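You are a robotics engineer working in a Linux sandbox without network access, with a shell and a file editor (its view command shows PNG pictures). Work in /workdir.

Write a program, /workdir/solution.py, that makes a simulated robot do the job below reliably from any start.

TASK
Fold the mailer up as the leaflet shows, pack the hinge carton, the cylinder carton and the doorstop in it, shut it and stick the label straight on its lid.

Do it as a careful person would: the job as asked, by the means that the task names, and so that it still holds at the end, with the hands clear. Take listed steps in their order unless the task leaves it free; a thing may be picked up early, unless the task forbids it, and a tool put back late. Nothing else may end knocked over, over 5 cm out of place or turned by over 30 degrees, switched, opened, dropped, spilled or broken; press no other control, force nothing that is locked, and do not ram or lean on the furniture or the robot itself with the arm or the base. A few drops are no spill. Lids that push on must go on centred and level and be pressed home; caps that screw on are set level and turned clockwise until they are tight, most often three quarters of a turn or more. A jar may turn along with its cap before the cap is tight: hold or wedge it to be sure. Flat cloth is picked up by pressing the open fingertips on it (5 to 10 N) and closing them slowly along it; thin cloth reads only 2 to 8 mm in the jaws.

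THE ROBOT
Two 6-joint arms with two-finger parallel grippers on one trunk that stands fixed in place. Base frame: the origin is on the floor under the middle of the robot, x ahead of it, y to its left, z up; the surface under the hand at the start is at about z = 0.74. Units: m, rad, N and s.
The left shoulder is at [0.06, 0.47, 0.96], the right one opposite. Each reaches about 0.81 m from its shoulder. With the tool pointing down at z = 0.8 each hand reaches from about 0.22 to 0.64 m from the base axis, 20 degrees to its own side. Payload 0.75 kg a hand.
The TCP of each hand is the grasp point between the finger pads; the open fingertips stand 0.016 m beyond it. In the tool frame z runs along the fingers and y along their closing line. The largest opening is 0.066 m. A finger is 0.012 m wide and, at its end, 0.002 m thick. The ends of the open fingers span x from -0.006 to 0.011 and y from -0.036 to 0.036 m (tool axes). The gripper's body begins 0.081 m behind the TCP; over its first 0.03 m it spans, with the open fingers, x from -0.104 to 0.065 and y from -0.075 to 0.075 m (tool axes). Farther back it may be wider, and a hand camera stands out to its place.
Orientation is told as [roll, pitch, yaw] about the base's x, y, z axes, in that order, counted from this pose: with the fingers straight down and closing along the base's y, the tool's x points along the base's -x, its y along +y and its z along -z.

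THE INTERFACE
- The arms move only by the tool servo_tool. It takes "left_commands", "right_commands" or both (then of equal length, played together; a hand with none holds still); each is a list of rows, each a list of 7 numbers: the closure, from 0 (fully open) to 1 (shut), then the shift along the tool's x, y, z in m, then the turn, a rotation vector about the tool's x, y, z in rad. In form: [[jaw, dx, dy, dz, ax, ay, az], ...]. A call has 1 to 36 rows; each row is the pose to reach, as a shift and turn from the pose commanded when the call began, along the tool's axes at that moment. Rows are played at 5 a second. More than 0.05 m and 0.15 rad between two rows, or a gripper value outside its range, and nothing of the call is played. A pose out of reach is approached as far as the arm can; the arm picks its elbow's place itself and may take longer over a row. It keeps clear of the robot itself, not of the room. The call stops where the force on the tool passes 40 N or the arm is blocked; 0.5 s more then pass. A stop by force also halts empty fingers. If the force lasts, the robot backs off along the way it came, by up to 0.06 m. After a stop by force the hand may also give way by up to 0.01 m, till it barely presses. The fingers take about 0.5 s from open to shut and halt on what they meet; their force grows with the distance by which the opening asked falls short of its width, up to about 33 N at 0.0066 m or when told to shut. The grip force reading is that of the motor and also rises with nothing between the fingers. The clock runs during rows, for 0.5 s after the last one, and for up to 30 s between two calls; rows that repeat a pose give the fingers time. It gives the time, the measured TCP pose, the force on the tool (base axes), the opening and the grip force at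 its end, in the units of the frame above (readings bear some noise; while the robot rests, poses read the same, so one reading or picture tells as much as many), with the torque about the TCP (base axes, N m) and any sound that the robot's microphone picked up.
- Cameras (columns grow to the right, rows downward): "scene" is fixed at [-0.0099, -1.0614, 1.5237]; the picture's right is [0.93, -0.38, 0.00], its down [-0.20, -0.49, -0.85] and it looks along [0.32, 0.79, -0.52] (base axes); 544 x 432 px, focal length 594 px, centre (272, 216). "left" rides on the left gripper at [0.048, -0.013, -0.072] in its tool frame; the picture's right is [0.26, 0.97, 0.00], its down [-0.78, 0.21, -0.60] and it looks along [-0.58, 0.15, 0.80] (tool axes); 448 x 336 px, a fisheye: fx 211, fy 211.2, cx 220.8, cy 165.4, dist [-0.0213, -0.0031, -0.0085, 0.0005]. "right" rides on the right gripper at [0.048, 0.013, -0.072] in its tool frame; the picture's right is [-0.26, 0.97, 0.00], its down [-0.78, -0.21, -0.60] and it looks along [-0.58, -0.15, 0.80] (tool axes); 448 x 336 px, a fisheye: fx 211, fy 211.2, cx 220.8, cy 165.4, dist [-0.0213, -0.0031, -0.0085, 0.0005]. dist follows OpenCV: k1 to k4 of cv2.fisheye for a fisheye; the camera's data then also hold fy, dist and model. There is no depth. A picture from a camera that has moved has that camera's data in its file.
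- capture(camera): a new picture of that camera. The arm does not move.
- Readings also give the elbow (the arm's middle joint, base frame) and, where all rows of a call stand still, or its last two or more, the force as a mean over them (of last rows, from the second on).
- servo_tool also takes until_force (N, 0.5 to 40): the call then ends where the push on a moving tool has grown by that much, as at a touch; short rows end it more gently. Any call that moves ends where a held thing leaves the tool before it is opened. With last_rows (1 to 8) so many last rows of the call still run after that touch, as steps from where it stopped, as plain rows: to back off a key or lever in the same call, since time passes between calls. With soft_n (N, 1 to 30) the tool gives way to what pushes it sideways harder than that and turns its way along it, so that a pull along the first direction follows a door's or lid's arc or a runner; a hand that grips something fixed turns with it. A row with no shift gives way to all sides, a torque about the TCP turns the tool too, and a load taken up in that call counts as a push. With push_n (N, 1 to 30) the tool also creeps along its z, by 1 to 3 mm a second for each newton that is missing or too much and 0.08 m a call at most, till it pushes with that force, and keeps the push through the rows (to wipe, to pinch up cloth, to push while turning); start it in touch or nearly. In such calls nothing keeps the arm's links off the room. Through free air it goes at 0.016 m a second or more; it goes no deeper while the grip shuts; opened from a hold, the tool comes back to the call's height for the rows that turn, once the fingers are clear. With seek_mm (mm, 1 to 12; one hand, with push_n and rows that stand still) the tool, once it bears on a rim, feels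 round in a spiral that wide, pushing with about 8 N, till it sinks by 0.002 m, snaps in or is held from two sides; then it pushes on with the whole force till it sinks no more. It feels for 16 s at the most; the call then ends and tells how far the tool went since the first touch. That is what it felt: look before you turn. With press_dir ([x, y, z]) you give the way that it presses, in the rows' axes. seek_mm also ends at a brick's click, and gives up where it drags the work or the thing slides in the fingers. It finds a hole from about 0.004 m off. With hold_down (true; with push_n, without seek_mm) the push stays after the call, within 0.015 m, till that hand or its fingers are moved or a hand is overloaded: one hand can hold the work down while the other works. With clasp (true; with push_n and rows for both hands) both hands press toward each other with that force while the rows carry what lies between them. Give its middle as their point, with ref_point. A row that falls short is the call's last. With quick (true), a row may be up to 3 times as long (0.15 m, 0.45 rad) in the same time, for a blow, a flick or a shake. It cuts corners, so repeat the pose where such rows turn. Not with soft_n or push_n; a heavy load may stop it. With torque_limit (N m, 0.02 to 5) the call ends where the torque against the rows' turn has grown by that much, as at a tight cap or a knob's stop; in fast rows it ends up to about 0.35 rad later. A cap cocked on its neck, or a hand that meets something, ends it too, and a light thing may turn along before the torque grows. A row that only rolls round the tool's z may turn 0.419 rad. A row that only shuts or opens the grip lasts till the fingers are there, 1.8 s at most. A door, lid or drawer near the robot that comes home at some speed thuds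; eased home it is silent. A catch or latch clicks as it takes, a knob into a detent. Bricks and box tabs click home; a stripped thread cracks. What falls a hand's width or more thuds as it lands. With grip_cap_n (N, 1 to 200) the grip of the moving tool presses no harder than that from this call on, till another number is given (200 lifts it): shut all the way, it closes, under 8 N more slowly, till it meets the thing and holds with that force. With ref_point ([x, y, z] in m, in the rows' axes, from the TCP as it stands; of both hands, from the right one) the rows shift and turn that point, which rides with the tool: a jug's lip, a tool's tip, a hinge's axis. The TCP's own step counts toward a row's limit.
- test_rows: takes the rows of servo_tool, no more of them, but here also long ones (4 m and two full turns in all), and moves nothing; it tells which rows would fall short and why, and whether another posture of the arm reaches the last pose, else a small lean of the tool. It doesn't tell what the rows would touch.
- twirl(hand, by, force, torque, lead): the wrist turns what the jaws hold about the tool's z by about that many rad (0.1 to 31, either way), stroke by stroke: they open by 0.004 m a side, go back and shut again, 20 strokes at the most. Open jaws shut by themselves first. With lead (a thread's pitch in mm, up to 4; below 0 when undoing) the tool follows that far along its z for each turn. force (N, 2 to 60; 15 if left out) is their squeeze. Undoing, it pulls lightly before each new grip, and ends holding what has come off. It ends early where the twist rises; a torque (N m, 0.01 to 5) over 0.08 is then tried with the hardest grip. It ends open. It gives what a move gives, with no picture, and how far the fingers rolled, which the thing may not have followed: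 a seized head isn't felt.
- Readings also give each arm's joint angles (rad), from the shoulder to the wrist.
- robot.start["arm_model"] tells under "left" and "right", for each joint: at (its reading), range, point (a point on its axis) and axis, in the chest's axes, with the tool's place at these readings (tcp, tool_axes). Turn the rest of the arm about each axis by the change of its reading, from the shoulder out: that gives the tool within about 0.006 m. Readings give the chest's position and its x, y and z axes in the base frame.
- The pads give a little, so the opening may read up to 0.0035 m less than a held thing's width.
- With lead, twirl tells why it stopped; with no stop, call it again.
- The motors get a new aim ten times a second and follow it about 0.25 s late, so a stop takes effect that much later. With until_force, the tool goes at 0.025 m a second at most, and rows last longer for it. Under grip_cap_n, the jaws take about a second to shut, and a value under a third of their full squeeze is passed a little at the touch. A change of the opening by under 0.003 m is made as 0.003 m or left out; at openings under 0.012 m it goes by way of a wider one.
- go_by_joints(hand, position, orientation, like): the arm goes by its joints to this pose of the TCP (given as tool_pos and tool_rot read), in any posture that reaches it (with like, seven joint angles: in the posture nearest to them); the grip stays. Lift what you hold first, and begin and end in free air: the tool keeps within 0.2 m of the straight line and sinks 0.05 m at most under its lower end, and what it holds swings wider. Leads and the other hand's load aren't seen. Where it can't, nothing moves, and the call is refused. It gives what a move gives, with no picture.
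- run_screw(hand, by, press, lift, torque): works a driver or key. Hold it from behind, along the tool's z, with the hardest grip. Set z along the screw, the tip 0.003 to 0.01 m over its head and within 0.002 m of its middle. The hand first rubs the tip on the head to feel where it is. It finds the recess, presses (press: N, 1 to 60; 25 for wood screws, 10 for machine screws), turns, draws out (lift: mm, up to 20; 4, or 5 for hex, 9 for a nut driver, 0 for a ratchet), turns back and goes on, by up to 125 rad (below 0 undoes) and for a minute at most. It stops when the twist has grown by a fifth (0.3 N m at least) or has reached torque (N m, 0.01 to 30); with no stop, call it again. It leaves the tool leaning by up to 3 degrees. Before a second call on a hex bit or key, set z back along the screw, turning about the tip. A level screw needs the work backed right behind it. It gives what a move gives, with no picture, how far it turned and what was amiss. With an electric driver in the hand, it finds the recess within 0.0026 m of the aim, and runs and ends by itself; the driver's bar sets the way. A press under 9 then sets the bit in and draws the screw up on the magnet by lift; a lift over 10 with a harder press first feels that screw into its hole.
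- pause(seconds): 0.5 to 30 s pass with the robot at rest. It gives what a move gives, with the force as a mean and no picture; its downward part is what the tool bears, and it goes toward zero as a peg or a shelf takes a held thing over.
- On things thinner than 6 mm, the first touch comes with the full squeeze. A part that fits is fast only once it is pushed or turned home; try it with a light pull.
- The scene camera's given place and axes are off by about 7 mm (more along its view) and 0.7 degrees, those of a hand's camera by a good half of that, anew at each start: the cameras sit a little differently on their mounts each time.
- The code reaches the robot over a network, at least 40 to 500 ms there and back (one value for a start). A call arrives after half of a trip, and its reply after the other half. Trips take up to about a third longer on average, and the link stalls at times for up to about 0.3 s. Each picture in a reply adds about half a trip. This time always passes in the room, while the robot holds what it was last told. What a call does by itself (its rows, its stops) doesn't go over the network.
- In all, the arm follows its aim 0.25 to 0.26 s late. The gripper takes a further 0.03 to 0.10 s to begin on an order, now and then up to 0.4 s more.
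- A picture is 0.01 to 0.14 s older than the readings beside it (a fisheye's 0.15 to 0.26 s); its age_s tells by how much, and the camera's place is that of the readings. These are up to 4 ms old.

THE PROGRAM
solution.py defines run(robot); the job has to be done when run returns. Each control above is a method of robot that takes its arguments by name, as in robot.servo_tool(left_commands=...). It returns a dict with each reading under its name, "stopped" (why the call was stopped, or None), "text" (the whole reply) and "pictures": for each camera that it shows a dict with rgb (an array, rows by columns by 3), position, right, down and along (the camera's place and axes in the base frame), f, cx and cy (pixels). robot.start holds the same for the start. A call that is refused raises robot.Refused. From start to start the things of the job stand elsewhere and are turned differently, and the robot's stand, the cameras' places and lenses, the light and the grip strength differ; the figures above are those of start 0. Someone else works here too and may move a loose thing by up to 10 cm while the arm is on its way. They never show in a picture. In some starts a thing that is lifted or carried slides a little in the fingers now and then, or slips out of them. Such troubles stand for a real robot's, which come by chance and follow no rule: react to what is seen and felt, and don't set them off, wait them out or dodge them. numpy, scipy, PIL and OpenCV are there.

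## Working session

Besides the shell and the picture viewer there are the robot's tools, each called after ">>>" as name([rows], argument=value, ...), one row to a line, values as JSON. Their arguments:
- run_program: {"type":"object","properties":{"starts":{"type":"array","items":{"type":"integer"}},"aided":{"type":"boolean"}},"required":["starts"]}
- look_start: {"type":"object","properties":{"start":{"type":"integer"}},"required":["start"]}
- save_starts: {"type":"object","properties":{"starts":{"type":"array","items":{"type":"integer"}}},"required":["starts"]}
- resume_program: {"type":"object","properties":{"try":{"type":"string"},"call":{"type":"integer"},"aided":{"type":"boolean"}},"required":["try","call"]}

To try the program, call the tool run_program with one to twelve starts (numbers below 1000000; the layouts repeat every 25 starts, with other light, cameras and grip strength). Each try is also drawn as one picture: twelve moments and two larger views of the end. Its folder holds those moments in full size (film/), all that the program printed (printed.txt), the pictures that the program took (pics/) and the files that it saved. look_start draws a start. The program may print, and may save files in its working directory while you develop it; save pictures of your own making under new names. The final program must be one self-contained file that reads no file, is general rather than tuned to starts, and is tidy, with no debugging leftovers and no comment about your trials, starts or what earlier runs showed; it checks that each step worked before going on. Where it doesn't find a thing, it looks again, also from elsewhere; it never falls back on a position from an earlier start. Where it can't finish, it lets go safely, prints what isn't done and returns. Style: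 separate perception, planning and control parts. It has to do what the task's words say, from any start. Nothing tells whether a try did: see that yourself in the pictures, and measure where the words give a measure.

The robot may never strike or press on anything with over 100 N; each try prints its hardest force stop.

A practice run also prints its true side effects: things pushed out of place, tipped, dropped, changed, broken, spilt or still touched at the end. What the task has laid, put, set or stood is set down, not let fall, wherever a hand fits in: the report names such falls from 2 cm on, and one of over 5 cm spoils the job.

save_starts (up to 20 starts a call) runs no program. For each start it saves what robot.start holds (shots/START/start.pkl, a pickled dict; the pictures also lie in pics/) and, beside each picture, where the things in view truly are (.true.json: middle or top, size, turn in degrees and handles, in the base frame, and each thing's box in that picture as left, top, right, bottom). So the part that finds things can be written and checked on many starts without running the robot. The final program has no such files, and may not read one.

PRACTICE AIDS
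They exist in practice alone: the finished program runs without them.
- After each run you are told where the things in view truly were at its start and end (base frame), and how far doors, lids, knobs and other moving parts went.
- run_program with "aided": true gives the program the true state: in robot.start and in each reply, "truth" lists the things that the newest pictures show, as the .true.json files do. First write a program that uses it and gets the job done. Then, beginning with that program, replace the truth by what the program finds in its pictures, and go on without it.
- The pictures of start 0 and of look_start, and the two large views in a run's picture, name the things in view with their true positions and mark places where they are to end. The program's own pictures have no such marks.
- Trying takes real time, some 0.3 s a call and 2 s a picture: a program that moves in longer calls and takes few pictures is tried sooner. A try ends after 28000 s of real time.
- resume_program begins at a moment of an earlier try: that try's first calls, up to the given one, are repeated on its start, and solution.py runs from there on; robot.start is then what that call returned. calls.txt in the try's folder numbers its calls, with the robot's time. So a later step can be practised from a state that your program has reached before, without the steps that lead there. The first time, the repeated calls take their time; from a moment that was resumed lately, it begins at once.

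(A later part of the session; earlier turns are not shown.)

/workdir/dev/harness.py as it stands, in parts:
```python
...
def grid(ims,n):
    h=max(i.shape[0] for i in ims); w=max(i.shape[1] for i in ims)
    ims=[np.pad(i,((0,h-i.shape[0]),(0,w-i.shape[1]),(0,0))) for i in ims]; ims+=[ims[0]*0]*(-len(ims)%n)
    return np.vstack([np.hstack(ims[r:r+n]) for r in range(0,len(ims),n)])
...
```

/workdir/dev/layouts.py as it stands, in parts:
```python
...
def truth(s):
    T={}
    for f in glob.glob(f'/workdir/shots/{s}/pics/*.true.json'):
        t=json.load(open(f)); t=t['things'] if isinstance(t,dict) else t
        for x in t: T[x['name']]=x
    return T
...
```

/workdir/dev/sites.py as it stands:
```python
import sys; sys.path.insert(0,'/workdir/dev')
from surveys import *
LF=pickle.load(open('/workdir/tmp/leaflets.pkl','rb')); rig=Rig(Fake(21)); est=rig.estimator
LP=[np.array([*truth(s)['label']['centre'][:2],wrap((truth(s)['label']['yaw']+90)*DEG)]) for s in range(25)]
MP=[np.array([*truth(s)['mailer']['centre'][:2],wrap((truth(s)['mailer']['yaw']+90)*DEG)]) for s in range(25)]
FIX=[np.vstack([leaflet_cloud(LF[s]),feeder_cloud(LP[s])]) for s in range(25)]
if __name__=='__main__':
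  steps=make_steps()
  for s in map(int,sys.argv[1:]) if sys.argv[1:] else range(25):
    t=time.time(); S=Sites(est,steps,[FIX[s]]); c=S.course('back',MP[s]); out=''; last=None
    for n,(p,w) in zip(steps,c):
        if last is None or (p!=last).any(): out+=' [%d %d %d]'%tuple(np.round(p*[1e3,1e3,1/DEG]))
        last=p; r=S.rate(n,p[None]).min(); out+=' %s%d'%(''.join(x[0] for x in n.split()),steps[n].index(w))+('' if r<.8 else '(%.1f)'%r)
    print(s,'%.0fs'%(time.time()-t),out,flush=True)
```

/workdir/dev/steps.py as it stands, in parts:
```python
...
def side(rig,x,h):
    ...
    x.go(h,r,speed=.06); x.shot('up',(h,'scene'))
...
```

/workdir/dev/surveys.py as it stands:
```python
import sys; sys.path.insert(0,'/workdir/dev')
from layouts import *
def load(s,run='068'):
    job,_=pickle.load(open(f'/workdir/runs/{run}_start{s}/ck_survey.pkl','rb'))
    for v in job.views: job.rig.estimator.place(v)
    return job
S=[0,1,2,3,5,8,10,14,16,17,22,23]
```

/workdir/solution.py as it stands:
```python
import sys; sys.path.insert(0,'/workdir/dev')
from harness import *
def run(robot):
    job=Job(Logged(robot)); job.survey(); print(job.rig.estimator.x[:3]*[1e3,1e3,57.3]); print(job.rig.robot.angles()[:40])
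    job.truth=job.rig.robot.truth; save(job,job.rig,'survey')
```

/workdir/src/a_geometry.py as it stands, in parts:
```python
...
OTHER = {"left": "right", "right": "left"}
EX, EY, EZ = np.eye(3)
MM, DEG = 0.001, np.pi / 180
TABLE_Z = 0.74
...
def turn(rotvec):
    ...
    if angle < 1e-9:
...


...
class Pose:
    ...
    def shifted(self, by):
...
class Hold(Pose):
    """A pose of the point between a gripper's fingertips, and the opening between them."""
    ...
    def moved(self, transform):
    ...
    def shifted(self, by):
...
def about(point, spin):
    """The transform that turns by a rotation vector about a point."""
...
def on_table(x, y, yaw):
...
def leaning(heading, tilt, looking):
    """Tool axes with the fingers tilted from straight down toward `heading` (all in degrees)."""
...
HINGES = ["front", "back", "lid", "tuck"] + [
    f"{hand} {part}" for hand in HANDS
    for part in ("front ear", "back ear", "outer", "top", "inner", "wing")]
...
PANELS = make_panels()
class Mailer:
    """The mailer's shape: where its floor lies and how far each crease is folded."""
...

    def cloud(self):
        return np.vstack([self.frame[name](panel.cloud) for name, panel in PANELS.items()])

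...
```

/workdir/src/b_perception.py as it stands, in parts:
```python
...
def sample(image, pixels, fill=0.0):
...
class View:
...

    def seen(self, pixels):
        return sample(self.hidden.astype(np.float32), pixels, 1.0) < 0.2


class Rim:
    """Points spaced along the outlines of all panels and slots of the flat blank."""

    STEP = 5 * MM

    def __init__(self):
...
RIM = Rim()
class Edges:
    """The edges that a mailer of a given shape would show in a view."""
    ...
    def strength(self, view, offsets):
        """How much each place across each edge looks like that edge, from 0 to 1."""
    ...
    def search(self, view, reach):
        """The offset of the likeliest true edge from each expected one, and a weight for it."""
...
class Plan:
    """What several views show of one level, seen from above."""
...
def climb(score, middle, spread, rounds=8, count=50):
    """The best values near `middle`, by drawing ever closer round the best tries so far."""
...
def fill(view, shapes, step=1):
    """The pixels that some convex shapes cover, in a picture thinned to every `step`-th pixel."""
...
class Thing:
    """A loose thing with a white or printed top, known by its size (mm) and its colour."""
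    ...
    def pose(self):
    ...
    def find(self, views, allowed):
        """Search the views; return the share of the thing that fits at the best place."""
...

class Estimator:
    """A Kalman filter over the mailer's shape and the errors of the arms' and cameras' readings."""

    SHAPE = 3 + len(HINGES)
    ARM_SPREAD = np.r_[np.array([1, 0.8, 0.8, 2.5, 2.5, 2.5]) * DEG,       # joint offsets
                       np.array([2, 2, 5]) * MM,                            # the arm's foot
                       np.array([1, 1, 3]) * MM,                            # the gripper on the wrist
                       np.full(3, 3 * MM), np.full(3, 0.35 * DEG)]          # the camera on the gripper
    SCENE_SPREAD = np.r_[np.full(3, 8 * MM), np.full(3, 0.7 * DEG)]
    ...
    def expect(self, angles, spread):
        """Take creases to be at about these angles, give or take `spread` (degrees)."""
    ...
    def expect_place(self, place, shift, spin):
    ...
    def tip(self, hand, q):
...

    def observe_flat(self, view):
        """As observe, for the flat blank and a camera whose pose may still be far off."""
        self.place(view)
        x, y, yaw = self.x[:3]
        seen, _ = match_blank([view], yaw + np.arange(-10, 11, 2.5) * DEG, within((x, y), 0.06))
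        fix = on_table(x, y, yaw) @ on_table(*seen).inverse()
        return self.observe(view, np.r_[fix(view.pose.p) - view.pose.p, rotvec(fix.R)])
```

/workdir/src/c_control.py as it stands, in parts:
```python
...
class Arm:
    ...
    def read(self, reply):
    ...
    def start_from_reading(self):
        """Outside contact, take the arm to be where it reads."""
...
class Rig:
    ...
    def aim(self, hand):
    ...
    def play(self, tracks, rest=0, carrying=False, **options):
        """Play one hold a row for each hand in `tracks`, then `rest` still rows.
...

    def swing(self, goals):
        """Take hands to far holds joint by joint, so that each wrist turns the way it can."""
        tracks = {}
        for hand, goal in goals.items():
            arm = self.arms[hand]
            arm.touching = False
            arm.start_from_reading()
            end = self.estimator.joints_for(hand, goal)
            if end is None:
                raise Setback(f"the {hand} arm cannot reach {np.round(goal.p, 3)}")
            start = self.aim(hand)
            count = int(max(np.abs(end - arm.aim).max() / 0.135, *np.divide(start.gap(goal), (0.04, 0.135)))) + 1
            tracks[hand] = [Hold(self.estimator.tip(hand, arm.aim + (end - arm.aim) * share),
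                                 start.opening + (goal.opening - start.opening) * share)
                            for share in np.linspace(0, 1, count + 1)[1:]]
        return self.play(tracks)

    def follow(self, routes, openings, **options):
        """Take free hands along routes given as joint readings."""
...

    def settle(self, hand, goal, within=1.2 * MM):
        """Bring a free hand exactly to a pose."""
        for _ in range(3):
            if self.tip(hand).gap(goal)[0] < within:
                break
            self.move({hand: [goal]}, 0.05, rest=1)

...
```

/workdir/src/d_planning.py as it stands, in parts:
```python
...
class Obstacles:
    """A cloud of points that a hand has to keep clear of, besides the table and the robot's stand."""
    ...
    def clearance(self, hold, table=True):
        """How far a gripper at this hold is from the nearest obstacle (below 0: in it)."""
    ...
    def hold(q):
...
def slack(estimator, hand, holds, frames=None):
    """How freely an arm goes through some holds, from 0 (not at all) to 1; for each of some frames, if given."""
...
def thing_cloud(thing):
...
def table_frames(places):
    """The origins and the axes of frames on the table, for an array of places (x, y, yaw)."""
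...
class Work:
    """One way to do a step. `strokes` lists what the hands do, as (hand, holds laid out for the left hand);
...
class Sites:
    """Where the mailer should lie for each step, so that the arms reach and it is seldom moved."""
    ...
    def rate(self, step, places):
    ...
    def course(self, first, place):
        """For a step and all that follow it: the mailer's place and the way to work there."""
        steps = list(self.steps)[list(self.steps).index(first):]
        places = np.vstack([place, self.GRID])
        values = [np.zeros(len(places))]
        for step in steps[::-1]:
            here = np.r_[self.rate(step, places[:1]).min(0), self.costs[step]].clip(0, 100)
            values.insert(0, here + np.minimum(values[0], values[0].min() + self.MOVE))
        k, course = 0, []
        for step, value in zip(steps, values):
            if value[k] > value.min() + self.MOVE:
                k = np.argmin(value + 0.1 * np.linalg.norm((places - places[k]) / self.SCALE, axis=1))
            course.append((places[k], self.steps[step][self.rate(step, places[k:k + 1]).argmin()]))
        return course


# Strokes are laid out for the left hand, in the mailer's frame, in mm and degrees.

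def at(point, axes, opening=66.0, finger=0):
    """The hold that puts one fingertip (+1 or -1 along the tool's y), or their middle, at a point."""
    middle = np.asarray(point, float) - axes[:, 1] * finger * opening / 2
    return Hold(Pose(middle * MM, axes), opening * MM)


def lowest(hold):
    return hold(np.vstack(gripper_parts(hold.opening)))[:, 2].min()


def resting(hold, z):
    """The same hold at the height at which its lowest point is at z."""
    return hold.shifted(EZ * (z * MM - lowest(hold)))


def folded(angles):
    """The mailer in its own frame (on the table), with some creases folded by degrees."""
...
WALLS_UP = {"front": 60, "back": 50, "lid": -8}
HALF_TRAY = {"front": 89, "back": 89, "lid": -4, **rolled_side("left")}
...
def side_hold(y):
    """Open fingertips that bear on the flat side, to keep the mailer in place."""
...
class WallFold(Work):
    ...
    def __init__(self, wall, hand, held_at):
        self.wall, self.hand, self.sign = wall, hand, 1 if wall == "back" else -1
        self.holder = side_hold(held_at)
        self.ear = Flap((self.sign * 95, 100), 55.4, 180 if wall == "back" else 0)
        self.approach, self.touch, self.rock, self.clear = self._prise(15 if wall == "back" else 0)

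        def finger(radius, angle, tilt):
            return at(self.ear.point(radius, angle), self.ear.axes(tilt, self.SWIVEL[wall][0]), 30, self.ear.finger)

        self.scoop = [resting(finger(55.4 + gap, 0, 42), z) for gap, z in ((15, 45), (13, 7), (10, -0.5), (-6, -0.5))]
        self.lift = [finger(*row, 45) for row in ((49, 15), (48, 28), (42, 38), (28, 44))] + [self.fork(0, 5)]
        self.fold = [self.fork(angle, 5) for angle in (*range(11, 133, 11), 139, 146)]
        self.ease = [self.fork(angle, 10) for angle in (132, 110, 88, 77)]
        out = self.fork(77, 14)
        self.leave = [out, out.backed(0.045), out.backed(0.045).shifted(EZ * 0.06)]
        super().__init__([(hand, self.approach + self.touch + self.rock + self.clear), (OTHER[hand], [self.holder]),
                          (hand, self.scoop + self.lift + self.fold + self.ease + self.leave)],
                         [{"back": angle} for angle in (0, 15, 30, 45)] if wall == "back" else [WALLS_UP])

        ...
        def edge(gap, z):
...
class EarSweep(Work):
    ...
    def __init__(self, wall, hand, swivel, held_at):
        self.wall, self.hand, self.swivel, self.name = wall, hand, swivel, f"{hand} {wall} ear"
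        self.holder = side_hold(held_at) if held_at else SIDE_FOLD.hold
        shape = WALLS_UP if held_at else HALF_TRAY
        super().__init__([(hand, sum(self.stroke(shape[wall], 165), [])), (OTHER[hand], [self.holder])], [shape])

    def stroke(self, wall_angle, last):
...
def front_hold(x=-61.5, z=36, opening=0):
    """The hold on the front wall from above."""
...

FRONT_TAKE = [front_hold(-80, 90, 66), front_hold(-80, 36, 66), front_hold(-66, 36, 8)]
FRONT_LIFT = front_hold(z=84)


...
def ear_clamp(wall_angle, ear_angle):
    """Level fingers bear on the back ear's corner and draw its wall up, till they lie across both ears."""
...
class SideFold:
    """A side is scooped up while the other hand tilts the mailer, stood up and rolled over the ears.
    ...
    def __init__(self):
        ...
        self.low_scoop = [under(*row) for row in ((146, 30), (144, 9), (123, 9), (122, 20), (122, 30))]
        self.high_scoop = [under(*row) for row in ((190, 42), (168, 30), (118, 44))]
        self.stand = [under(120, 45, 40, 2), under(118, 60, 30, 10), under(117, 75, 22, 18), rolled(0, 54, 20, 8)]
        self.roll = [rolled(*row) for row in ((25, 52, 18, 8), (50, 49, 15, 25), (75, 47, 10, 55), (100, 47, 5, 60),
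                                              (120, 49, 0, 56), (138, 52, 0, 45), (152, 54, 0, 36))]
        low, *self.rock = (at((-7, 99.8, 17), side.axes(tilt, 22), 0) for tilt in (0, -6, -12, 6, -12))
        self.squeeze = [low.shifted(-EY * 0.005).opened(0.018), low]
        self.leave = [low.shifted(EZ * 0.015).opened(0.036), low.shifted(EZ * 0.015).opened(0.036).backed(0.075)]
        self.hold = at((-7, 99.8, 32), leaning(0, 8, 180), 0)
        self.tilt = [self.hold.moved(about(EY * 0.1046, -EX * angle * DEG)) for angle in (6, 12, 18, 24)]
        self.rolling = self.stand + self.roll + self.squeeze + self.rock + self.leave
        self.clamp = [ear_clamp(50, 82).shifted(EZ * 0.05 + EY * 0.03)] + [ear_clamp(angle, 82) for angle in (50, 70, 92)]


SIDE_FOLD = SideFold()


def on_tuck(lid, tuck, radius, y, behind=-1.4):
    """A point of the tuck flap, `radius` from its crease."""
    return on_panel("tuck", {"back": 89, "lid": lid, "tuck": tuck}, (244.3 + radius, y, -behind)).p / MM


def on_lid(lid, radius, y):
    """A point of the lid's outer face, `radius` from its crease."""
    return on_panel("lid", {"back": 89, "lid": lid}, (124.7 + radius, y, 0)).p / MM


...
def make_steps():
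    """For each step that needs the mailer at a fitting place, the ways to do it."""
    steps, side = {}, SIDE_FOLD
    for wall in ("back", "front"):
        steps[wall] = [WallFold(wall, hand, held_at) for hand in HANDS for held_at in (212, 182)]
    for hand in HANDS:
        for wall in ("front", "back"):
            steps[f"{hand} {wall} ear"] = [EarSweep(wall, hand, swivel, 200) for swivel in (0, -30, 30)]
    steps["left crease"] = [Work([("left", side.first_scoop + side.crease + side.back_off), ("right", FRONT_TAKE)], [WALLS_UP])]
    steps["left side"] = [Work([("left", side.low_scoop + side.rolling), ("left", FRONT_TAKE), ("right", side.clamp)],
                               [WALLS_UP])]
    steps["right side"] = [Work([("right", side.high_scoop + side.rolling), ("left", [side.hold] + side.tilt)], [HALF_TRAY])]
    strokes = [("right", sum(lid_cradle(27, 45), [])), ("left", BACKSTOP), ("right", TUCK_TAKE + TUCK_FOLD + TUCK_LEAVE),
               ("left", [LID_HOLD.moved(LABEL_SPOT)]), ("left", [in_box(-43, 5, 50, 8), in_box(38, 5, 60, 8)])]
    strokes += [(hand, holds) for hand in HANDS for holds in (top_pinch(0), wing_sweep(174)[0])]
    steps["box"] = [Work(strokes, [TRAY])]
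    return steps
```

```bash
cd /workdir && df -h /workdir | tail -1; du -sh runs; ls runs/068_start0 runs/068_start0/pics | head -40; cat runs/055_start21/solution.py runs/058_start21/solution.py runs/066_start21/solution.py; python - <<'E'
import json,glob
t=json.load(open(glob.glob('/workdir/shots/21/pics/*scene.true.json')[0]))
t=t['things'] if isinstance(t,dict) else t
for x in t[:9]: print(x)
print([x['name'] for x in t])
E
```

```text
/dev/vda        252G  5.9G   76G   8% /
4.4G	runs
runs/068_start0:
calls.txt
ck_survey.pkl
film
film.png
pics
printed.txt
solution.py

runs/068_start0/pics:
000_left.json
000_left.png
000_right.json
000_right.png
000_scene.json
000_scene.png
002_left.json
002_left.png
003_right.json
003_right.png
006_left.json
006_left.png
007_right.json
007_right.png
009_left.json
009_left.png
010_right.json
010_right.png
013_left.json
013_left.png
014_right.json
014_right.png
016_left.json
016_left.png
017_right.json
017_right.png
020_left.json
020_left.png
021_right.json
021_right.png
import sys; sys.path.insert(0,'/workdir/dev')
from steps import *
import harness
def run(robot):
    rig=restore(robot,'049','one'); x=X(rig); see=lambda *a,**k:(x.est.expect(a[1],8),x.est.loosen(.004,.02),print(x.est.observe(rig.look(a[0])),x.est.mailer.place*[1e3,1e3,57.3],x.est.mailer.degrees('lid')))
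    a0=Logged.angles; Logged.angles=lambda s:' '.join(w for w in a0(s).replace(' ear','ear').split(' ') if not any(k in w for k in('top','outer','inner','ear','front')))
    x.to(L,at((-20,160,170),leaning(0,10,180))); see(R,{'lid':0})
    pinch_top(rig,x,R); wing(rig,x,L,174); x.est.expect({'left wing':86},5)
    unpinch_top(rig,x,R); pinch_top(rig,x,L); wing(rig,x,R,174); x.est.expect({'right wing':86},5); see(R,{})
    x.to(R,wall_top_hold(90)); x.go(R,[wall_top_hold(70)]); x.push(R,[wall_top_hold()],6,speed=.03); save(rig,rig,'wings')
    x.go(L,[tuck_fork(0,0,-8,12),tuck_fork(0,0,16,12)],speed=.06); rig.grip(L,SHUT)
    x.go(L,[tuck_fork(l,t,16,0) for l,t in ((-12,22),(-20,45),(-26,65),(-31,85),(-34,100),(-35,116))],speed=.06,spin=.4,touching=True); x.shot('tuck',(L,'scene'))
    x.go(L,[tuck_fork(l,t,16,0) for l,t in ((-25,90),(-10,70),(10,60))],speed=.06,spin=.4,touching=True); x.go(L,[tuck_fork(10,60,16,30),tuck_fork(10,60,75,30)]); x.shot('free',(L,'scene')); save(rig,rig,'tucked')
    x.est.expect({'tuck':56},5); stroke(rig,x)
    k=rig.aim(L); rig.move({L:[k.backed(.05).shifted(EZ*.03)]},speed=.05); rig.robot.capture(camera='right'); x.shot('let go',(L,'scene'))
    x.est.expect({'tuck':100,'lid':65},5); A=leaning(0,15,0)
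    x.to(L,on_lid(60,100,A,25)); x.go(L,[on_lid(l,100,A) for l in (65,80)],speed=.04); x.ang('80'); x.push(L,[on_lid(91,104,A,1)],6,speed=.03,rest=2); x.shot('pressed',(L,R,'scene'))
    x.go(L,[on_lid(91,104,A,60)],speed=.06); rig.wait(2); x.shot('free',(L,R,'scene')); save(rig,rig,'shut')
import sys; sys.path.insert(0,'/workdir/dev')
from steps import *
def run(robot):
    rig=restore(robot,'055','wings'); x=X(rig); brief()
    k=rig.aim(R); rig.move({R:[k.shifted(EZ*.03),k.shifted(EZ*.04-EY*.05)]})
    x.to(R,tuck_pinch(0,0,30,125)); x.see(R,{'tuck':0,'lid':0},spread=2); x.go(R,[tuck_pinch(0,0,30,95)]); x.go(R,[tuck_pinch(0,0,30)],speed=.05); rig.settle(R,x.W(R,tuck_pinch(0,0,30)))
    print('pinch',rig.grip(R,SHUT)); x.shot('pinch',(L,R,'scene')); unpinch_top(rig,x,L); x.to(L,at((-10,170,190),leaning(-70,35,-90),0)); save(rig,rig,'side')
    for l,t in ((15,20),(30,55),(42,90),(52,106),(58,110),(63,110),(70,105)):
        x.go(R,[tuck_pinch(l,t,0)],speed=.06,spin=.45,touching=True,rest=1); rig.robot.capture(camera='left')
        if l in(58,70): x.shot(f'{l},{t}',(L,R,'scene'))
        else: x.ang(f'{l},{t}')
    x.est.expect({'lid':70,'tuck':100},3); save(rig,rig,'in')
    x.to(L,lid_press(70,30)); x.go(L,[lid_press(70,1)],speed=.04,touching=True,rest=1); x.ang('on')
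    x.go(R,[tuck_pinch(70,103,8)],rest=2); x.go(R,[tuck_pinch(70,103,8,125)],speed=.06); x.shot('out',(R,'scene'))
    x.go(L,[lid_press(80)],speed=.04,touching=True); x.ang('80'); x.push(L,[lid_press(91)],6,speed=.03,rest=2); x.shot('pressed',(R,'scene'))
    x.go(L,[lid_press(91,70)],speed=.06); rig.wait(2); x.shot('free',(L,R,'scene')); save(rig,rig,'shut'); print(rig.heard)
import sys; sys.path.insert(0,'/workdir/dev')
from steps import *
def lab(rig):
    t=rig.robot.truth['label']; m=rig.robot.truth.get('lid'); print('   label',t['centre'],t['yaw'],t['tilt'],t['size'],t['foot_top_z'],'lid',m['centre'])
def run(robot):
    rig=restore(robot,'065','lifted'); x=X(rig); brief()
    f=int(-np.sign(label_axes(45)[0,1]))
    K=lambda px,z,o=0,t=45:at((px,-20,z),label_axes(t,-25),o,f).moved(x.B)
    x.to(L,at((90,190,130),leaning(-110,30,-110)))
    x.to(R,K(-4,170),world=True); rig.move({R:[K(-4,125)]},speed=.06); rig.settle(R,K(-4,122)); x.shot('over',(L,R)); lab(rig); save(rig,rig,'over')
    for P in(((-4,115),(-11,106)),((-17,96),(-22,85)),((-25,73),)):
        rig.move({R:[K(*p) for p in P]},speed=.03,rest=1); x.shot('down',(L,)); lab(rig)
    rig.move({R:[K(-25,73,16)]},speed=.03,rest=2); x.shot('open',(L,R)); lab(rig)
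    for p in((-35,72),(-48,72),(-50,100)):
        rig.move({R:[K(*p,16)]},speed=.03,rest=1); x.shot('out',(L,)); lab(rig)
    save(rig,rig,'laid')
{'name': 'mailer', 'centre': [0.353, -0.014, 0.741], 'size': [0.206, 0.123, 0.003], 'yaw': -85.0, 'tilt': 0, 'foot_top_z': [0.74, 0.743], 'box': [268, 224, 330, 279]}
{'name': 'hinge carton', 'centre': [0.369, 0.321, 0.749], 'size': [0.085, 0.052, 0.018], 'yaw': 62.0, 'tilt': 0, 'foot_top_z': [0.74, 0.758], 'box': [266, 333, 312, 378]}
{'name': 'mailer inside', 'top': [0.357, -0.014, 0.743], 'size': [0.162, 0.096], 'yaw': -85.0}
{'name': 'cylinder carton', 'centre': [0.471, 0.327, 0.75], 'size': [0.075, 0.042, 0.02], 'yaw': -37.0, 'tilt': 0, 'foot_top_z': [0.74, 0.76], 'box': [212, 337, 257, 376]}
{'name': 'doorstop', 'centre': [0.607, 0.208, 0.75], 'size': [0.038, 0.038, 0.02], 'yaw': -28.0, 'tilt': 0, 'foot_top_z': [0.74, 0.76], 'box': [163, 302, 183, 321]}
{'name': 'label', 'centre': [0.446, -0.392, 0.815], 'size': [0.062, 0.08, 0.0], 'yaw': -84.0, 'tilt': 0, 'foot_top_z': [0.815, 0.816], 'box': [249, 143, 279, 154]}
{'name': 'mailer right outer wall', 'centre': [0.365, -0.149, 0.741], 'moves': 'turns', 'axis': [-1.0, -0.09, 0.0], 'pivot': [0.362, -0.117, 0.741], 'now': 0.0, 'shut_open': [90.0, 0.0], 'box': [267, 210, 318, 226]}
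{'name': 'mailer right front ear', 'centre': [0.272, -0.149, 0.741], 'handles': [[0.278, -0.171, 0.741]], 'moves': 'turns', 'axis': [-1.0, -0.09, 0.0], 'pivot': [0.268, -0.122, 0.741], 'now': -0.0, 'shut_open': [90.0, 0.0], 'box': [317, 211, 342, 225]}
{'name': 'mailer right wall top', 'centre': [0.368, -0.184, 0.741], 'moves': 'turns', 'axis': [-1.0, -0.09, 0.0], 'pivot': [0.367, -0.18, 0.741], 'now': 0.0, 'shut_open': [90.0, 0.0], 'box': [269, 209, 314, 212]}
['mailer', 'hinge carton', 'mailer inside', 'cylinder carton', 'doorstop', 'label', 'mailer right outer wall', 'mailer right front ear', 'mailer right wall top', 'mailer front wall', 'mailer right back ear', 'mailer right inner wall', 'mailer back wall', 'mailer left outer wall', 'mailer left front ear', 'mailer right lid wing']
```

```bash
cd /workdir && python - <<'E'
s=open('src/b_perception.py').read()
s=s.replace('''    def observe_flat(self, view):''','''    def search(self, views, shift, spin):
        """Find the mailer afresh by its silhouette, when it may have moved too far for `observe`."""
        shape = Mailer((0, 0, 0), self.mailer.angle)
        outlines = [outline - EZ * TABLE_Z for outline in shape.outlines()]

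        def overlap(place):
            base = on_table(*place)
            return sum(view.overlap([base(outline) for outline in outlines]) for view in views)

        self.expect_place(climb(overlap, self.x[:3], np.array([shift, shift, spin]), 8, 36), 6 * MM, 2 * DEG)

    def scan(self, views, name, angles):
        """Try a crease at several angles (degrees), and keep the one that the views bear out best."""
        def likeness(angle):
            mailer, total = self.mailer.folded({name: angle}), 0.0
            for view in views:
                edges = Edges(mailer, view, RIM.moved_by[:, HINGES.index(name)])
                total += (edges.strength(view, np.arange(-2.5, 2.6, 0.5)).max(1) - 0.3).sum()
                total += view.overlap(mailer.outlines()) / 60
            return total

        self.expect({name: max(angles, key=likeness)}, 4)

    def observe_flat(self, view):''')
s=s.replace('''    def seen(self, pixels):
        return sample(self.hidden.astype(np.float32), pixels, 1.0) < 0.2
''','''    def seen(self, pixels):
        return sample(self.hidden.astype(np.float32), pixels, 1.0) < 0.2

    def overlap(self, shapes):
        """How many pixels within some shapes show card, less those that show something else."""
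        inside = (fill(self, shapes, 3) > 0) & ~self.hidden[::3, ::3]
        return 9.0 * (np.count_nonzero(inside & self.card[::3, ::3])
                      - np.count_nonzero(inside & (self.table[::3, ::3] | self.white[::3, ::3])))
''')
open('src/b_perception.py','w').write(s)
s=open('src/a_geometry.py').read()
s=s.replace('''    def cloud(self):
        return np.vstack([self.frame''','''    def outlines(self):
        return [self.frame[name](panel.outline) for name, panel in PANELS.items()]

    def cloud(self):
        return np.vstack([self.frame''')
open('src/a_geometry.py','w').write(s)

s=open('src/c_control.py').read()
a=s.index('    def swing(self'); b=s.index('    def settle(self')
s=s[:a]+'''    def follow(self, hand, route, opening, **options):
        """Take a free hand along a route given as joint readings, and set its opening on the way."""
        arm, path = self.arms[hand], []
        arm.touching = False
        arm.start_from_reading()
        for a, b in zip(route[:-1], route[1:]):
            gap = self.estimator.tip(hand, a).gap(self.estimator.tip(hand, b))
            count = int(max(np.abs(b - a).max() / 0.135, *np.divide(gap, (0.036, 0.135)))) + 1
            path += [*np.linspace(a, b, count + 1)[1:], b]
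        openings = np.interp(np.linspace(0, 1, len(path)), (0.25, 0.6), (self.aim(hand).opening, opening))
        return self.play({hand: [Hold(self.estimator.tip(hand, q), o) for q, o in zip(path, openings)]}, **options)

'''+s[b:]
open('src/c_control.py','w').write(s.rstrip()+'\n\n\n')

s=open('src/d_planning.py').read()
s=s.replace('''        self.holder = side_hold(held_at) if held_at else SIDE_FOLD.hold
        shape = WALLS_UP if held_at else HALF_TRAY
        super().__init__([(hand, sum(self.stroke(shape[wall], 165), [])), (OTHER[hand], [self.holder])], [shape])
''','''        self.holder = side_hold(held_at)
        super().__init__([(hand, sum(self.stroke(WALLS_UP[wall], 165), [])), (OTHER[hand], [self.holder])], [WALLS_UP])
''')
s=s.replace('''        self.hold = at((-7, 99.8, 32), leaning(0, 8, 180), 0)
        self.tilt = [self.hold.moved(about(EY * 0.1046, -EX * angle * DEG)) for angle in (6, 12, 18, 24)]
''','')
s=s.replace('''SIDE_FOLD = SideFold()
''','''SIDE_FOLD = SideFold()
WALL_PINCHES = [at((-7, 99.8, 32), leaning(0, 8, 180), 0), at((-34, 99.8, 34), leaning(0, 12, 0), 0)]


class SecondSide(Work):
    """The left hand pinches the finished double wall and tilts the mailer, for the right hand to get under its side."""

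    def __init__(self, pinch):
        self.pinch = pinch
        self.tilt = [pinch.moved(about(EY * 0.1046, -EX * angle * DEG)) for angle in (6, 12, 18, 24)]
        super().__init__([("right", SIDE_FOLD.high_scoop + SIDE_FOLD.rolling), ("left", [pinch] + self.tilt)], [HALF_TRAY])
''')
a=s.index('    steps["left crease"]'); b=s.index('    strokes = [("right", sum(lid_cradle')
s=s[:a]+'''    steps["left side"] = [Work([("left", side.first_scoop + side.crease + side.back_off), ("right", front_take(-95)),
                                ("left", side.low_scoop + side.rolling), ("left", front_take(-95)), ("right", side.clamp)],
                               [WALLS_UP])]
    steps["right side"] = [SecondSide(pinch) for pinch in WALL_PINCHES]
'''+s[b:]
s=s.replace('''FRONT_TAKE = [front_hold(-80, 90, 66), front_hold(-80, 36, 66), front_hold(-66, 36, 8)]
FRONT_LIFT = front_hold(z=84)
''','''def front_take(x):
    """The way to a pinch on the front wall, whose top edge is at x; the closing jaws stand the wall up."""
    middle = min(x + 15, -66)
    return [front_hold(middle, 90, 66), front_hold(middle, 36, 66), front_hold(-66, 36, 8)]
''')
s=s.replace('''        self.clamp = [ear_clamp(50, 82).shifted(EZ * 0.05 + EY * 0.03)] + [ear_clamp(angle, 82) for angle in (50, 70, 92)]
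''','''        self.clamp = self.clamping(50, 82)

    @staticmethod
    def clamping(wall_angle, ear_angle):
        holds = [ear_clamp(angle, ear_angle) for angle in np.linspace(wall_angle, 92, 8)]
        return [holds[0].shifted(EZ * 0.05 + EY * 0.03), holds[0].shifted(EZ * 0.015)] + holds
''')
open('src/d_planning.py','w').write(s)
E
grep -n "def ear_clamp" -A8 src/d_planning.py; grep -rn "def ear_clamp" -A10 tmp/d_planning_old.py; python dev/sites.py 23 10 1 7
```

```text
362:def ear_clamp(wall_angle, ear_angle):
363-    """Level fingers bear on the back ear's corner and draw its wall up, till they lie across both ears."""
364-    x, y, z = on_panel("left back ear", {"back": wall_angle, "left back ear": ear_angle}, (107.4, 155.4, 1.4)).p / MM
365-    axes = leaning(-90, 75, -90)
366-    bearing = np.array([x - 8, y, z + 9 * np.tan(max(wall_angle - 60, 0) * DEG)])
367-    return at(bearing - axes @ (13, 0, -38), axes, 4)
368-
369-
370-class SideFold:
205:def ear_clamp(wall_angle, ear_angle=68):
206-    """Level fingers bear on the back ear's corner and draw its wall up, till they lie across both ears."""
207-    angles = {"back": wall_angle, "left back ear": ear_angle}
208-    x, y, z = on_panel("left back ear", angles, Pose(np.array([107.4, 155.4, 1.4]) * MM), 0).p / MM
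209-    axes = leaning(-90, 75, -90)
210-    bearing = np.array([x - 8, y, z + 9 * np.tan(max(wall_angle - 60, 0) * DEG)])
211-    return at(bearing - axes @ (13, 0, -38), axes, 4)
212-
213-
214-def side_roll():
215-    """The inner fingertip stands the side up and rolls it over; then the jaws close on the double wall."""
23 8s  [305 70 0] b0(1.2) [365 115 0] f1 lfe0 lbe0 rfe1 rbe1 ls0(1.3) [385 -20 30] rs1 [345 10 -5] b0(2.2)
10 7s  [315 85 -5] b0(0.9) [375 100 5] f1 lfe0 lbe0 rfe0 rbe1 ls0(0.9) [375 115 -10] rs1 [355 10 0] b0
1 7s  [365 160 0] b0 f0 lfe0 lbe0 rfe0 rbe2 [355 40 -5] ls0 [365 -5 0] rs0 b0
7 6s  [335 40 -10] b0 [365 40 0] f0 lfe0 lbe0 rfe0 rbe1 ls0 [365 -5 0] rs0(1.0) b0
```

```bash
cd /workdir && python - <<'E'
s=open('src/d_planning.py').read()
s=s.replace('''def ear_clamp(wall_angle, ear_angle):''','''def ear_clamp(wall_angle):''').replace('"left back ear": ear_angle}','"left back ear": 68}')
s=s.replace("self.clamp = self.clamping(50, 82)","self.clamp = self.clamping(50)").replace("def clamping(wall_angle, ear_angle):","def clamping(wall_angle):").replace("ear_clamp(angle, ear_angle) for","ear_clamp(angle) for")
s=s.replace('''            course.append((places[k], self.steps[step][self.rate(step, places[k:k + 1]).argmin()]))
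        return course
''','''            course.append((places[k], self.steps[step][self.rate(step, places[k:k + 1]).argmin()]))
        return course


def between(start, end, step=0.02):
    """Places on the table from one to another."""
    return np.linspace(start, end, int(np.linalg.norm((end - start) * (1, 1, 0.25)) / step) + 2)


def room_for(course, place, points):
    """How far each point stays from the mailer and the hands, all through a course."""
    room = np.full(len(points), 0.1)
    for site, work in course:
        room = np.minimum(room, work.room(site[None], points)[0])
        if (site != place).any():
            room = np.minimum(room, (work if "left top" in work.shapes[0] else BLANK).room(between(place, site), points).min(0))
        place = site
    return room


BLANK = Work([], [{}])
''')
s+='''

def grasps(thing):
    """Holds on a thing in its own frame, the plainest first, each with its pitch if it also suits the box."""
    leans = [(pitch, 0) for pitch in (8, 13, 3, 20, -8, 28, -18, 35, -28, -35)]
    leans += [(pitch, roll) for size in (8, 16) for roll in (size, -size) for pitch in (8, 20, -10, 32, -25)]
    for pitch, roll in leans:
        for look in range(0, 360, 15 if thing.round else 180):
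            axes = turn(EZ * look * DEG) @ turn(EX * roll * DEG) @ leaning(180, pitch, 0)
            yield resting(at((0, 0, 0), axes), 4), pitch if 0 < pitch < 15 and not roll else None


def choose_grasp(estimator, thing, obstacles):
    """The plainest grasp that the left hand reaches with room for its fingers, or None."""
    rated = []
    for k, (hold, pitch) in enumerate(grasps(thing)):
        there = hold.moved(thing.pose)
        free = slack(estimator, "left", [there, there.shifted(EZ * 0.09)])
        if free > 0.05:
            room = min(obstacles.clearance(there.shifted(EZ * z), table=False) for z in (0, 0.03))
            rated.append(((pitch is None) + k * 0.004 + (1 - free) ** 2 + max(0.004 - room, 0) * 300, k, hold, pitch))
    return min(rated)[2:] if rated else None


def parking_place(estimator, thing, hold, room, table):
    """A place for a thing, held by `hold`, where it is out of the way and easy to pick up again.
    `room(points)` tells how clear points are of the work and of other things."""
    spots = np.mgrid[0.24:0.62:0.015, 0.14:0.62:0.015].reshape(2, -1).T
    spots = spots[table.depth(spots) > 0.06]
    places = np.column_stack([spots.repeat(12, 0), np.tile(np.arange(12) * 30 * DEG, len(spots))])
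    frames = table_frames(places)
    again = max(slack(estimator, "left", [plain, plain.shifted(EZ * 0.09)], frames).tolist()
                for plain in [next(grasps(thing))[0]])
    free = np.minimum(again, slack(estimator, "left", [hold, hold.shifted(EZ * 0.06)], frames))
    places, origins, axes, free = (values[free > 0.1] for values in (places, *frames, free))
    points = origins[:, None] + thing.points @ axes.transpose(0, 2, 1)
    clear = room(points.reshape(-1, 3)).reshape(len(places), -1).min(1)
    way = np.linalg.norm(places[:, :2] - thing.place[:2], axis=1)
    return places[np.argmin(way * 2 + (1 - free) ** 2 + (0.045 - clear).clip(0) * 80)]
'''
s=s.replace('''    again = max(slack(estimator, "left", [plain, plain.shifted(EZ * 0.09)], frames).tolist()
                for plain in [next(grasps(thing))[0]])
    free = np.minimum(again, slack(estimator, "left", [hold, hold.shifted(EZ * 0.06)], frames))
''','''    plain = next(grasps(thing))[0]
    free = np.minimum(*(slack(estimator, "left", [each, each.shifted(EZ * 0.09)], frames) for each in (hold, plain)))
''')
open('src/d_planning.py','w').write(s)

s=open('src/b_perception.py').read()
s=s.replace('''class Estimator:''','''class TableTop:
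    """The part of the table that some views show."""

    def __init__(self, views):
        green = Plan(views, lambda view: (view.table * 1.0 - 0.5) * ~view.hidden).votes > 0.4
        _, pieces = cv2.connectedComponents(cv2.morphologyEx(green.astype(np.uint8), cv2.MORPH_OPEN, np.ones((7, 7))))
        largest = np.bincount(pieces.ravel())[1:].argmax() + 1
        self.sides = ConvexHull(np.argwhere(pieces == largest) * Plan.CELL + Plan.CORNER).equations

    def depth(self, points):
        """How far points lie from the table's edge."""
        return -(points[:, :2] @ self.sides[:, :2].T + self.sides[:, 2]).max(1)


class Estimator:''')
open('src/b_perception.py','w').write(s)
E
cat > tmp/t1.py <<'E'
import sys; sys.path.insert(0,'/workdir/dev')
from sites import *
from scipy.spatial import cKDTree
steps=make_steps(); ims=[]
for s in map(int,sys.argv[1:]):
    job=load(s); tb=TableTop(job.views); est=job.rig.estimator
    S_=Sites(est,steps,[FIX[s]]); c=S_.course('back',MP[s]); T=truth(s)
    things=[Thing('hinge carton',(85,52,18),'blue'),Thing('cylinder carton',(75,42,20),'yellow'),Thing('doorstop',(38,38,20),'red',taper=.7)]
    for t in things: t.find(job.views,lambda x,y:(x>.18)&(x<.72)&(y>-.1)&(y<.62))
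    cell=.0025; c0=np.array([.1,-.1]); size=(260,300); P=Plan(job.views,lambda v:v.table*1.0)
    g=np.stack(np.meshgrid(c0[0]+np.arange(size[0])*cell,c0[1]+np.arange(size[1])*cell,[TABLE_Z+.02],indexing='ij'),-1).reshape(-1,3)
    r=room_for(c,MP[s],g).reshape(size); d=tb.depth(g).reshape(size)
    im=np.dstack([(r*5000).clip(0,255),(P.at(g).reshape(size)*60).clip(0,160),(d<0)*200]).astype(np.uint8).copy()
    px=lambda p:np.round((np.array(p)[...,:2]-c0)[...,::-1]/cell).astype(np.int32); out=''
    for t in things:
        cv2.polylines(im,[px(t.pose(t.foot))],True,(255,255,255),1)
    for t in things:
        others=[thing_cloud(o) for o in things if o is not t]
        gr=choose_grasp(est,t,Obstacles(others)); rm=room_for(c,MP[s],thing_cloud(t)).min()
        out+=f' | {t.name[:3]} room {rm*1e3:.0f} pitch {gr and gr[1]}'
        if rm<.015 or gr[1] is None:
            tree=cKDTree(np.vstack(others+[FIX[s]]))
            f=lambda p:np.minimum(room_for(c,MP[s],p),tree.query(p)[0])
            t0=time.time(); t.place=parking_place(est,t,gr[0],f,tb); out+=f' -> {f(thing_cloud(t)).min()*1e3:.0f} {time.time()-t0:.1f}s'
            cv2.polylines(im,[px(t.pose(t.foot))],True,(0,255,255),2)
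    print(s,out); im=im[::-1,::-1].copy(); cv2.putText(im,str(s),(5,20),0,.6,(255,255,255),2); ims.append(im)
cv2.imwrite(f'/workdir/tmp/p{sys.argv[1]}.png',grid(ims,6))
E
(python tmp/t1.py 0 1 2 3 5 8 > tmp/o1 & python tmp/t1.py 10 14 16 17 22 23 > tmp/o2; wait); cat tmp/o1 tmp/o2; python -c "
import cv2,numpy as np
cv2.imwrite('/workdir/tmp/a.png',np.vstack([cv2.imread('/workdir/tmp/p0.png'),cv2.imread('/workdir/tmp/p10.png')]))"
```

```text
Traceback (most recent call last):
  File "/workdir/tmp/t1.py", line 7, in <module>
    S_=Sites(est,steps,[FIX[s]]); c=S_.course('back',MP[s]); T=truth(s)
  File "/workdir/src/d_planning.py", line 174, in __init__
    self.costs = {step: self.rate(step, self.GRID).min(0) for step in steps}
                        ~~~~~~~~~^^^^^^^^^^^^^^^^^
  File "/workdir/src/d_planning.py", line 178, in rate
    return np.array([work.cost(self.estimator, places, self.fixed) + odd + 0.05 * k
                     ~~~~~~~~~^^^^^^^^^^^^^^^^^^^^^^^^^^^^^^^^^^^^
  File "/workdir/src/d_planning.py", line 159, in cost
    free = np.min([slack(estimator, hand, holds, frames) for hand, holds in self.strokes], 0)
                   ~~~~~^^^^^^^^^^^^^^^^^^^^^^^^^^^^^^^^
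  File "/workdir/src/d_planning.py", line 92, in slack
    q = estimator.postures(hand, p, R)
  File "/workdir/src/b_perception.py", line 436, in postures
    return self.kinematics[hand].postures(p - e[6:9] - R @ (TIP + e[9:12]), R) - e[:6]
           ~~~~~~~~~~~~~~~~~~~~~~~~~~~~~~^^^^^^^^^^^^^^^^^^^^^^^^^^^^^^^^^^^^^
  File "/workdir/src/a_geometry.py", line 173, in postures
    upright, points, axes = self.upright
                            ^^^^^^^^^^^^
AttributeError: 'Kinematics' object has no attribute 'upright'
Traceback (most recent call last):
  File "/workdir/tmp/t1.py", line 7, in <module>
    S_=Sites(est,steps,[FIX[s]]); c=S_.course('back',MP[s]); T=truth(s)
  File "/workdir/src/d_planning.py", line 174, in __init__
    self.costs = {step: self.rate(step, self.GRID).min(0) for step in steps}
                        ~~~~~~~~~^^^^^^^^^^^^^^^^^
  File "/workdir/src/d_planning.py", line 178, in rate
    return np.array([work.cost(self.estimator, places, self.fixed) + odd + 0.05 * k
                     ~~~~~~~~~^^^^^^^^^^^^^^^^^^^^^^^^^^^^^^^^^^^^
  File "/workdir/src/d_planning.py", line 159, in cost
    free = np.min([slack(estimator, hand, holds, frames) for hand, holds in self.strokes], 0)
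                   ~~~~~^^^^^^^^^^^^^^^^^^^^^^^^^^^^^^^^
  File "/workdir/src/d_planning.py", line 92, in slack
    q = estimator.postures(hand, p, R)
  File "/workdir/src/b_perception.py", line 436, in postures
    return self.kinematics[hand].postures(p - e[6:9] - R @ (TIP + e[9:12]), R) - e[:6]
           ~~~~~~~~~~~~~~~~~~~~~~~~~~~~~~^^^^^^^^^^^^^^^^^^^^^^^^^^^^^^^^^^^^^
  File "/workdir/src/a_geometry.py", line 173, in postures
    upright, points, axes = self.upright
                            ^^^^^^^^^^^^
AttributeError: 'Kinematics' object has no attribute 'upright'
[ WARN:0@0.006] global loadsave.cpp:275 findDecoder imread_('/workdir/tmp/p0.png'): can't open/read file: check file path/integrity
[ WARN:0@0.006] global loadsave.cpp:275 findDecoder imread_('/workdir/tmp/p10.png'): can't open/read file: check file path/integrity
Traceback (most recent call last):
  File "<string>", line 3, in <module>
    cv2.imwrite('/workdir/tmp/a.png',np.vstack([cv2.imread('/workdir/tmp/p0.png'),cv2.imread('/workdir/tmp/p10.png')]))
    ~~~~~~~~~~~^^^^^^^^^^^^^^^^^^^^^^^^^^^^^^^^^^^^^^^^^^^^^^^^^^^^^^^^^^^^^^^^^^^^^^^^^^^^^^^^^^^^^^^^^^^^^^^^^^^^^^^^
cv2.error: OpenCV(4.12.0) :-1: error: (-5:Bad argument) in function 'imwrite'
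> Overload resolution failed:
>  - img data type = object is not supported
>  - Expected Ptr<cv::UMat> for argument 'img'
```

View /workdir/tmp/a.png

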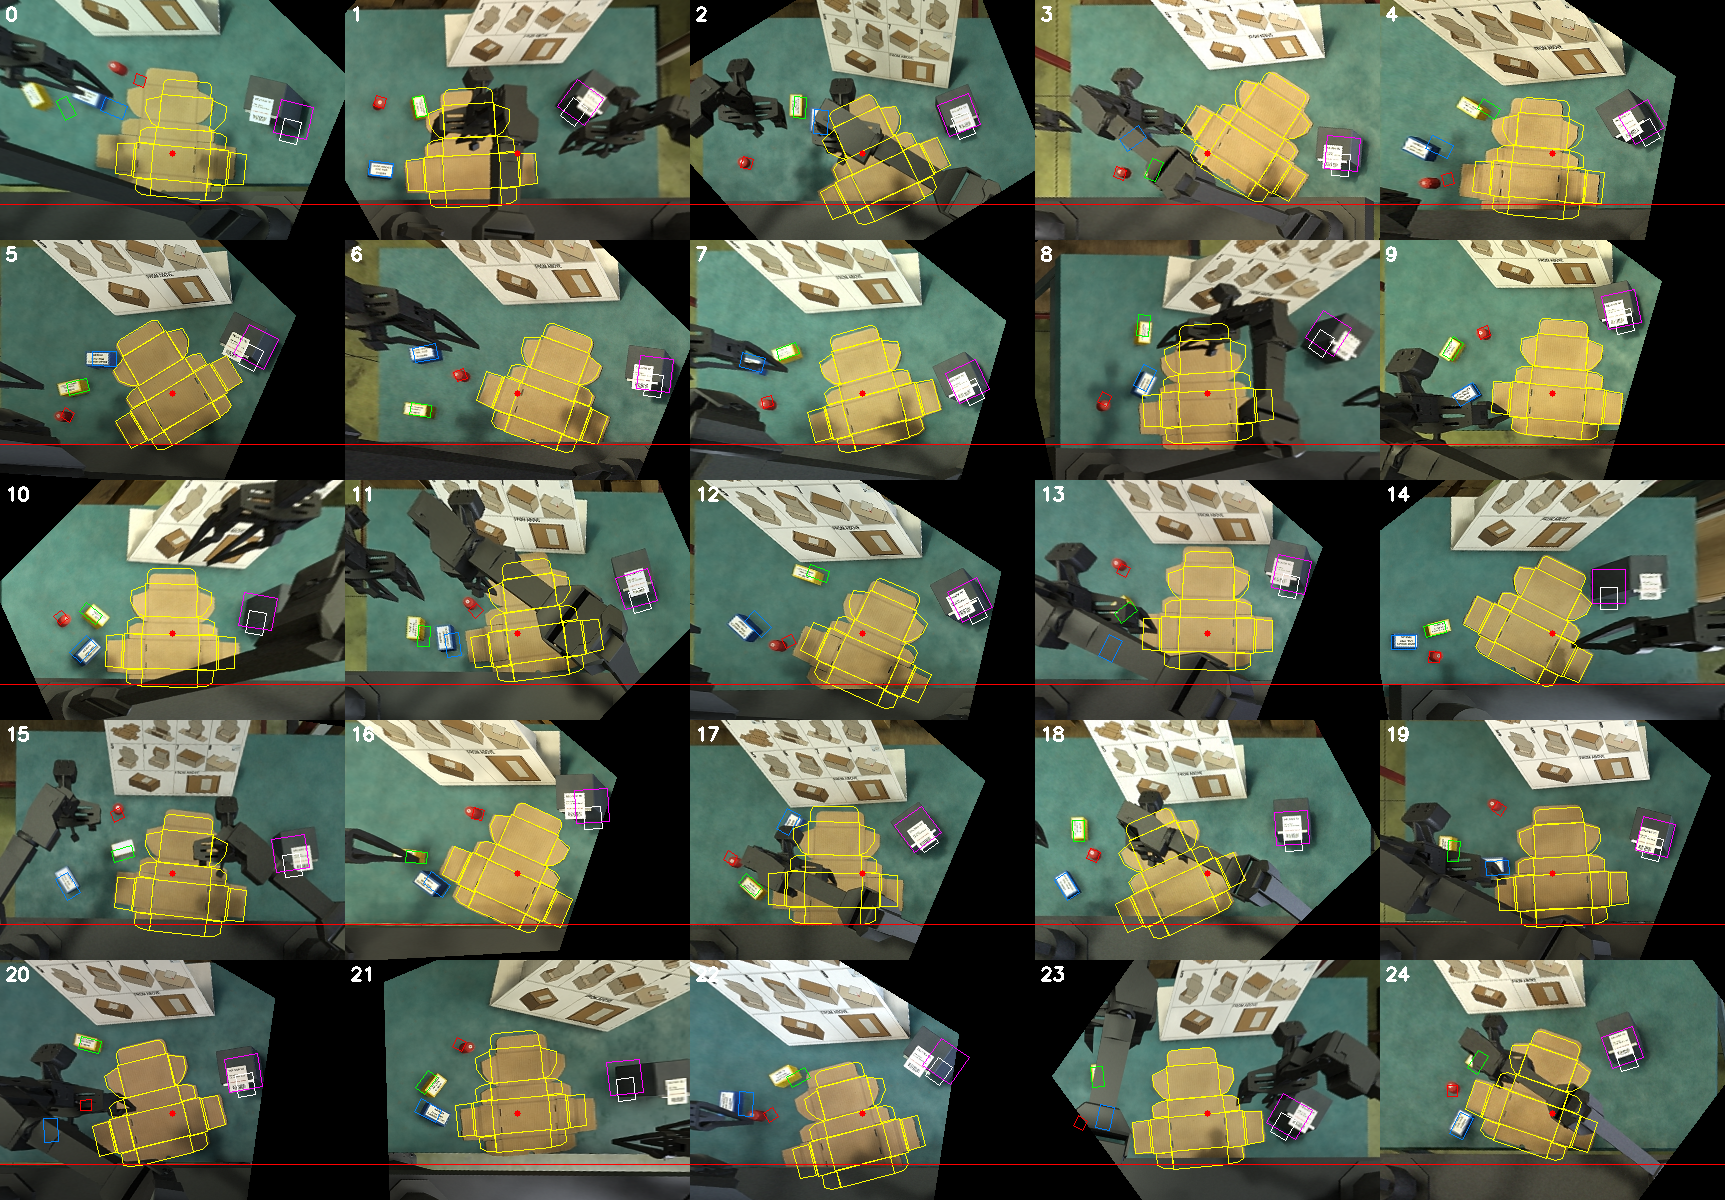

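```bash
cd /workdir && sed -i 's/    for v in job.views: job.rig.estimator.place(v)/    for k in job.rig.estimator.kinematics.values(): k.upright=k.chain(np.zeros(6))\n    for v in job.views: job.rig.estimator.place(v)/' dev/surveys.py; rm tmp/a.png
(python tmp/t1.py 0 1 2 3 5 8 > tmp/o1 & python tmp/t1.py 10 14 16 17 22 23 > tmp/o2; wait) 2>&1 | tail -5; cat tmp/o1 tmp/o2; python -c "
import cv2,numpy as np
cv2.imwrite('/workdir/tmp/a.png',np.vstack([cv2.imread('/workdir/tmp/p0.png'),cv2.imread('/workdir/tmp/p10.png')]))"
```

```text
0  | hin room 7 pitch 8 -> 39 0.1s | cyl room 63 pitch 8 | doo room 10 pitch None -> 44 0.4s
1  | hin room 13 pitch 8 -> 45 0.2s | cyl room 2 pitch 8 -> 49 0.2s | doo room 57 pitch 8
2  | hin room 0 pitch 8 -> 49 0.1s | cyl room 0 pitch 8 -> 45 0.1s | doo room 10 pitch 8 -> 46 1.2s
3  | hin room 0 pitch 8 -> 46 0.1s | cyl room 0 pitch 8 -> 50 0.1s | doo room 25 pitch 8
5  | hin room 0 pitch 8 -> 43 0.2s | cyl room 0 pitch 8 -> 46 0.2s | doo room 1 pitch 8 -> 45 0.8s
8  | hin room 0 pitch 8 -> 45 0.1s | cyl room 28 pitch 13 | doo room 16 pitch 8
10  | hin room 0 pitch 8 -> 43 0.2s | cyl room 0 pitch 8 -> 45 0.2s | doo room 18 pitch 8
14  | hin room 35 pitch 8 | cyl room 0 pitch 8 -> 45 0.2s | doo room 30 pitch 8
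16  | hin room 0 pitch 8 -> 45 0.2s | cyl room 0 pitch 8 -> 47 0.1s | doo room 0 pitch 8 -> 48 1.1s
17  | hin room 0 pitch 8 -> 33 0.1s | cyl room 0 pitch 8 -> 47 0.1s | doo room 26 pitch 8
22  | hin room 10 pitch 8 -> 51 0.2s | cyl room 0 pitch 8 -> 41 0.1s | doo room 0 pitch 8 -> 53 1.1s
23  | hin room 0 pitch 8 -> 44 0.2s | cyl room 2 pitch 8 -> 49 0.2s | doo room 15 pitch 8
```

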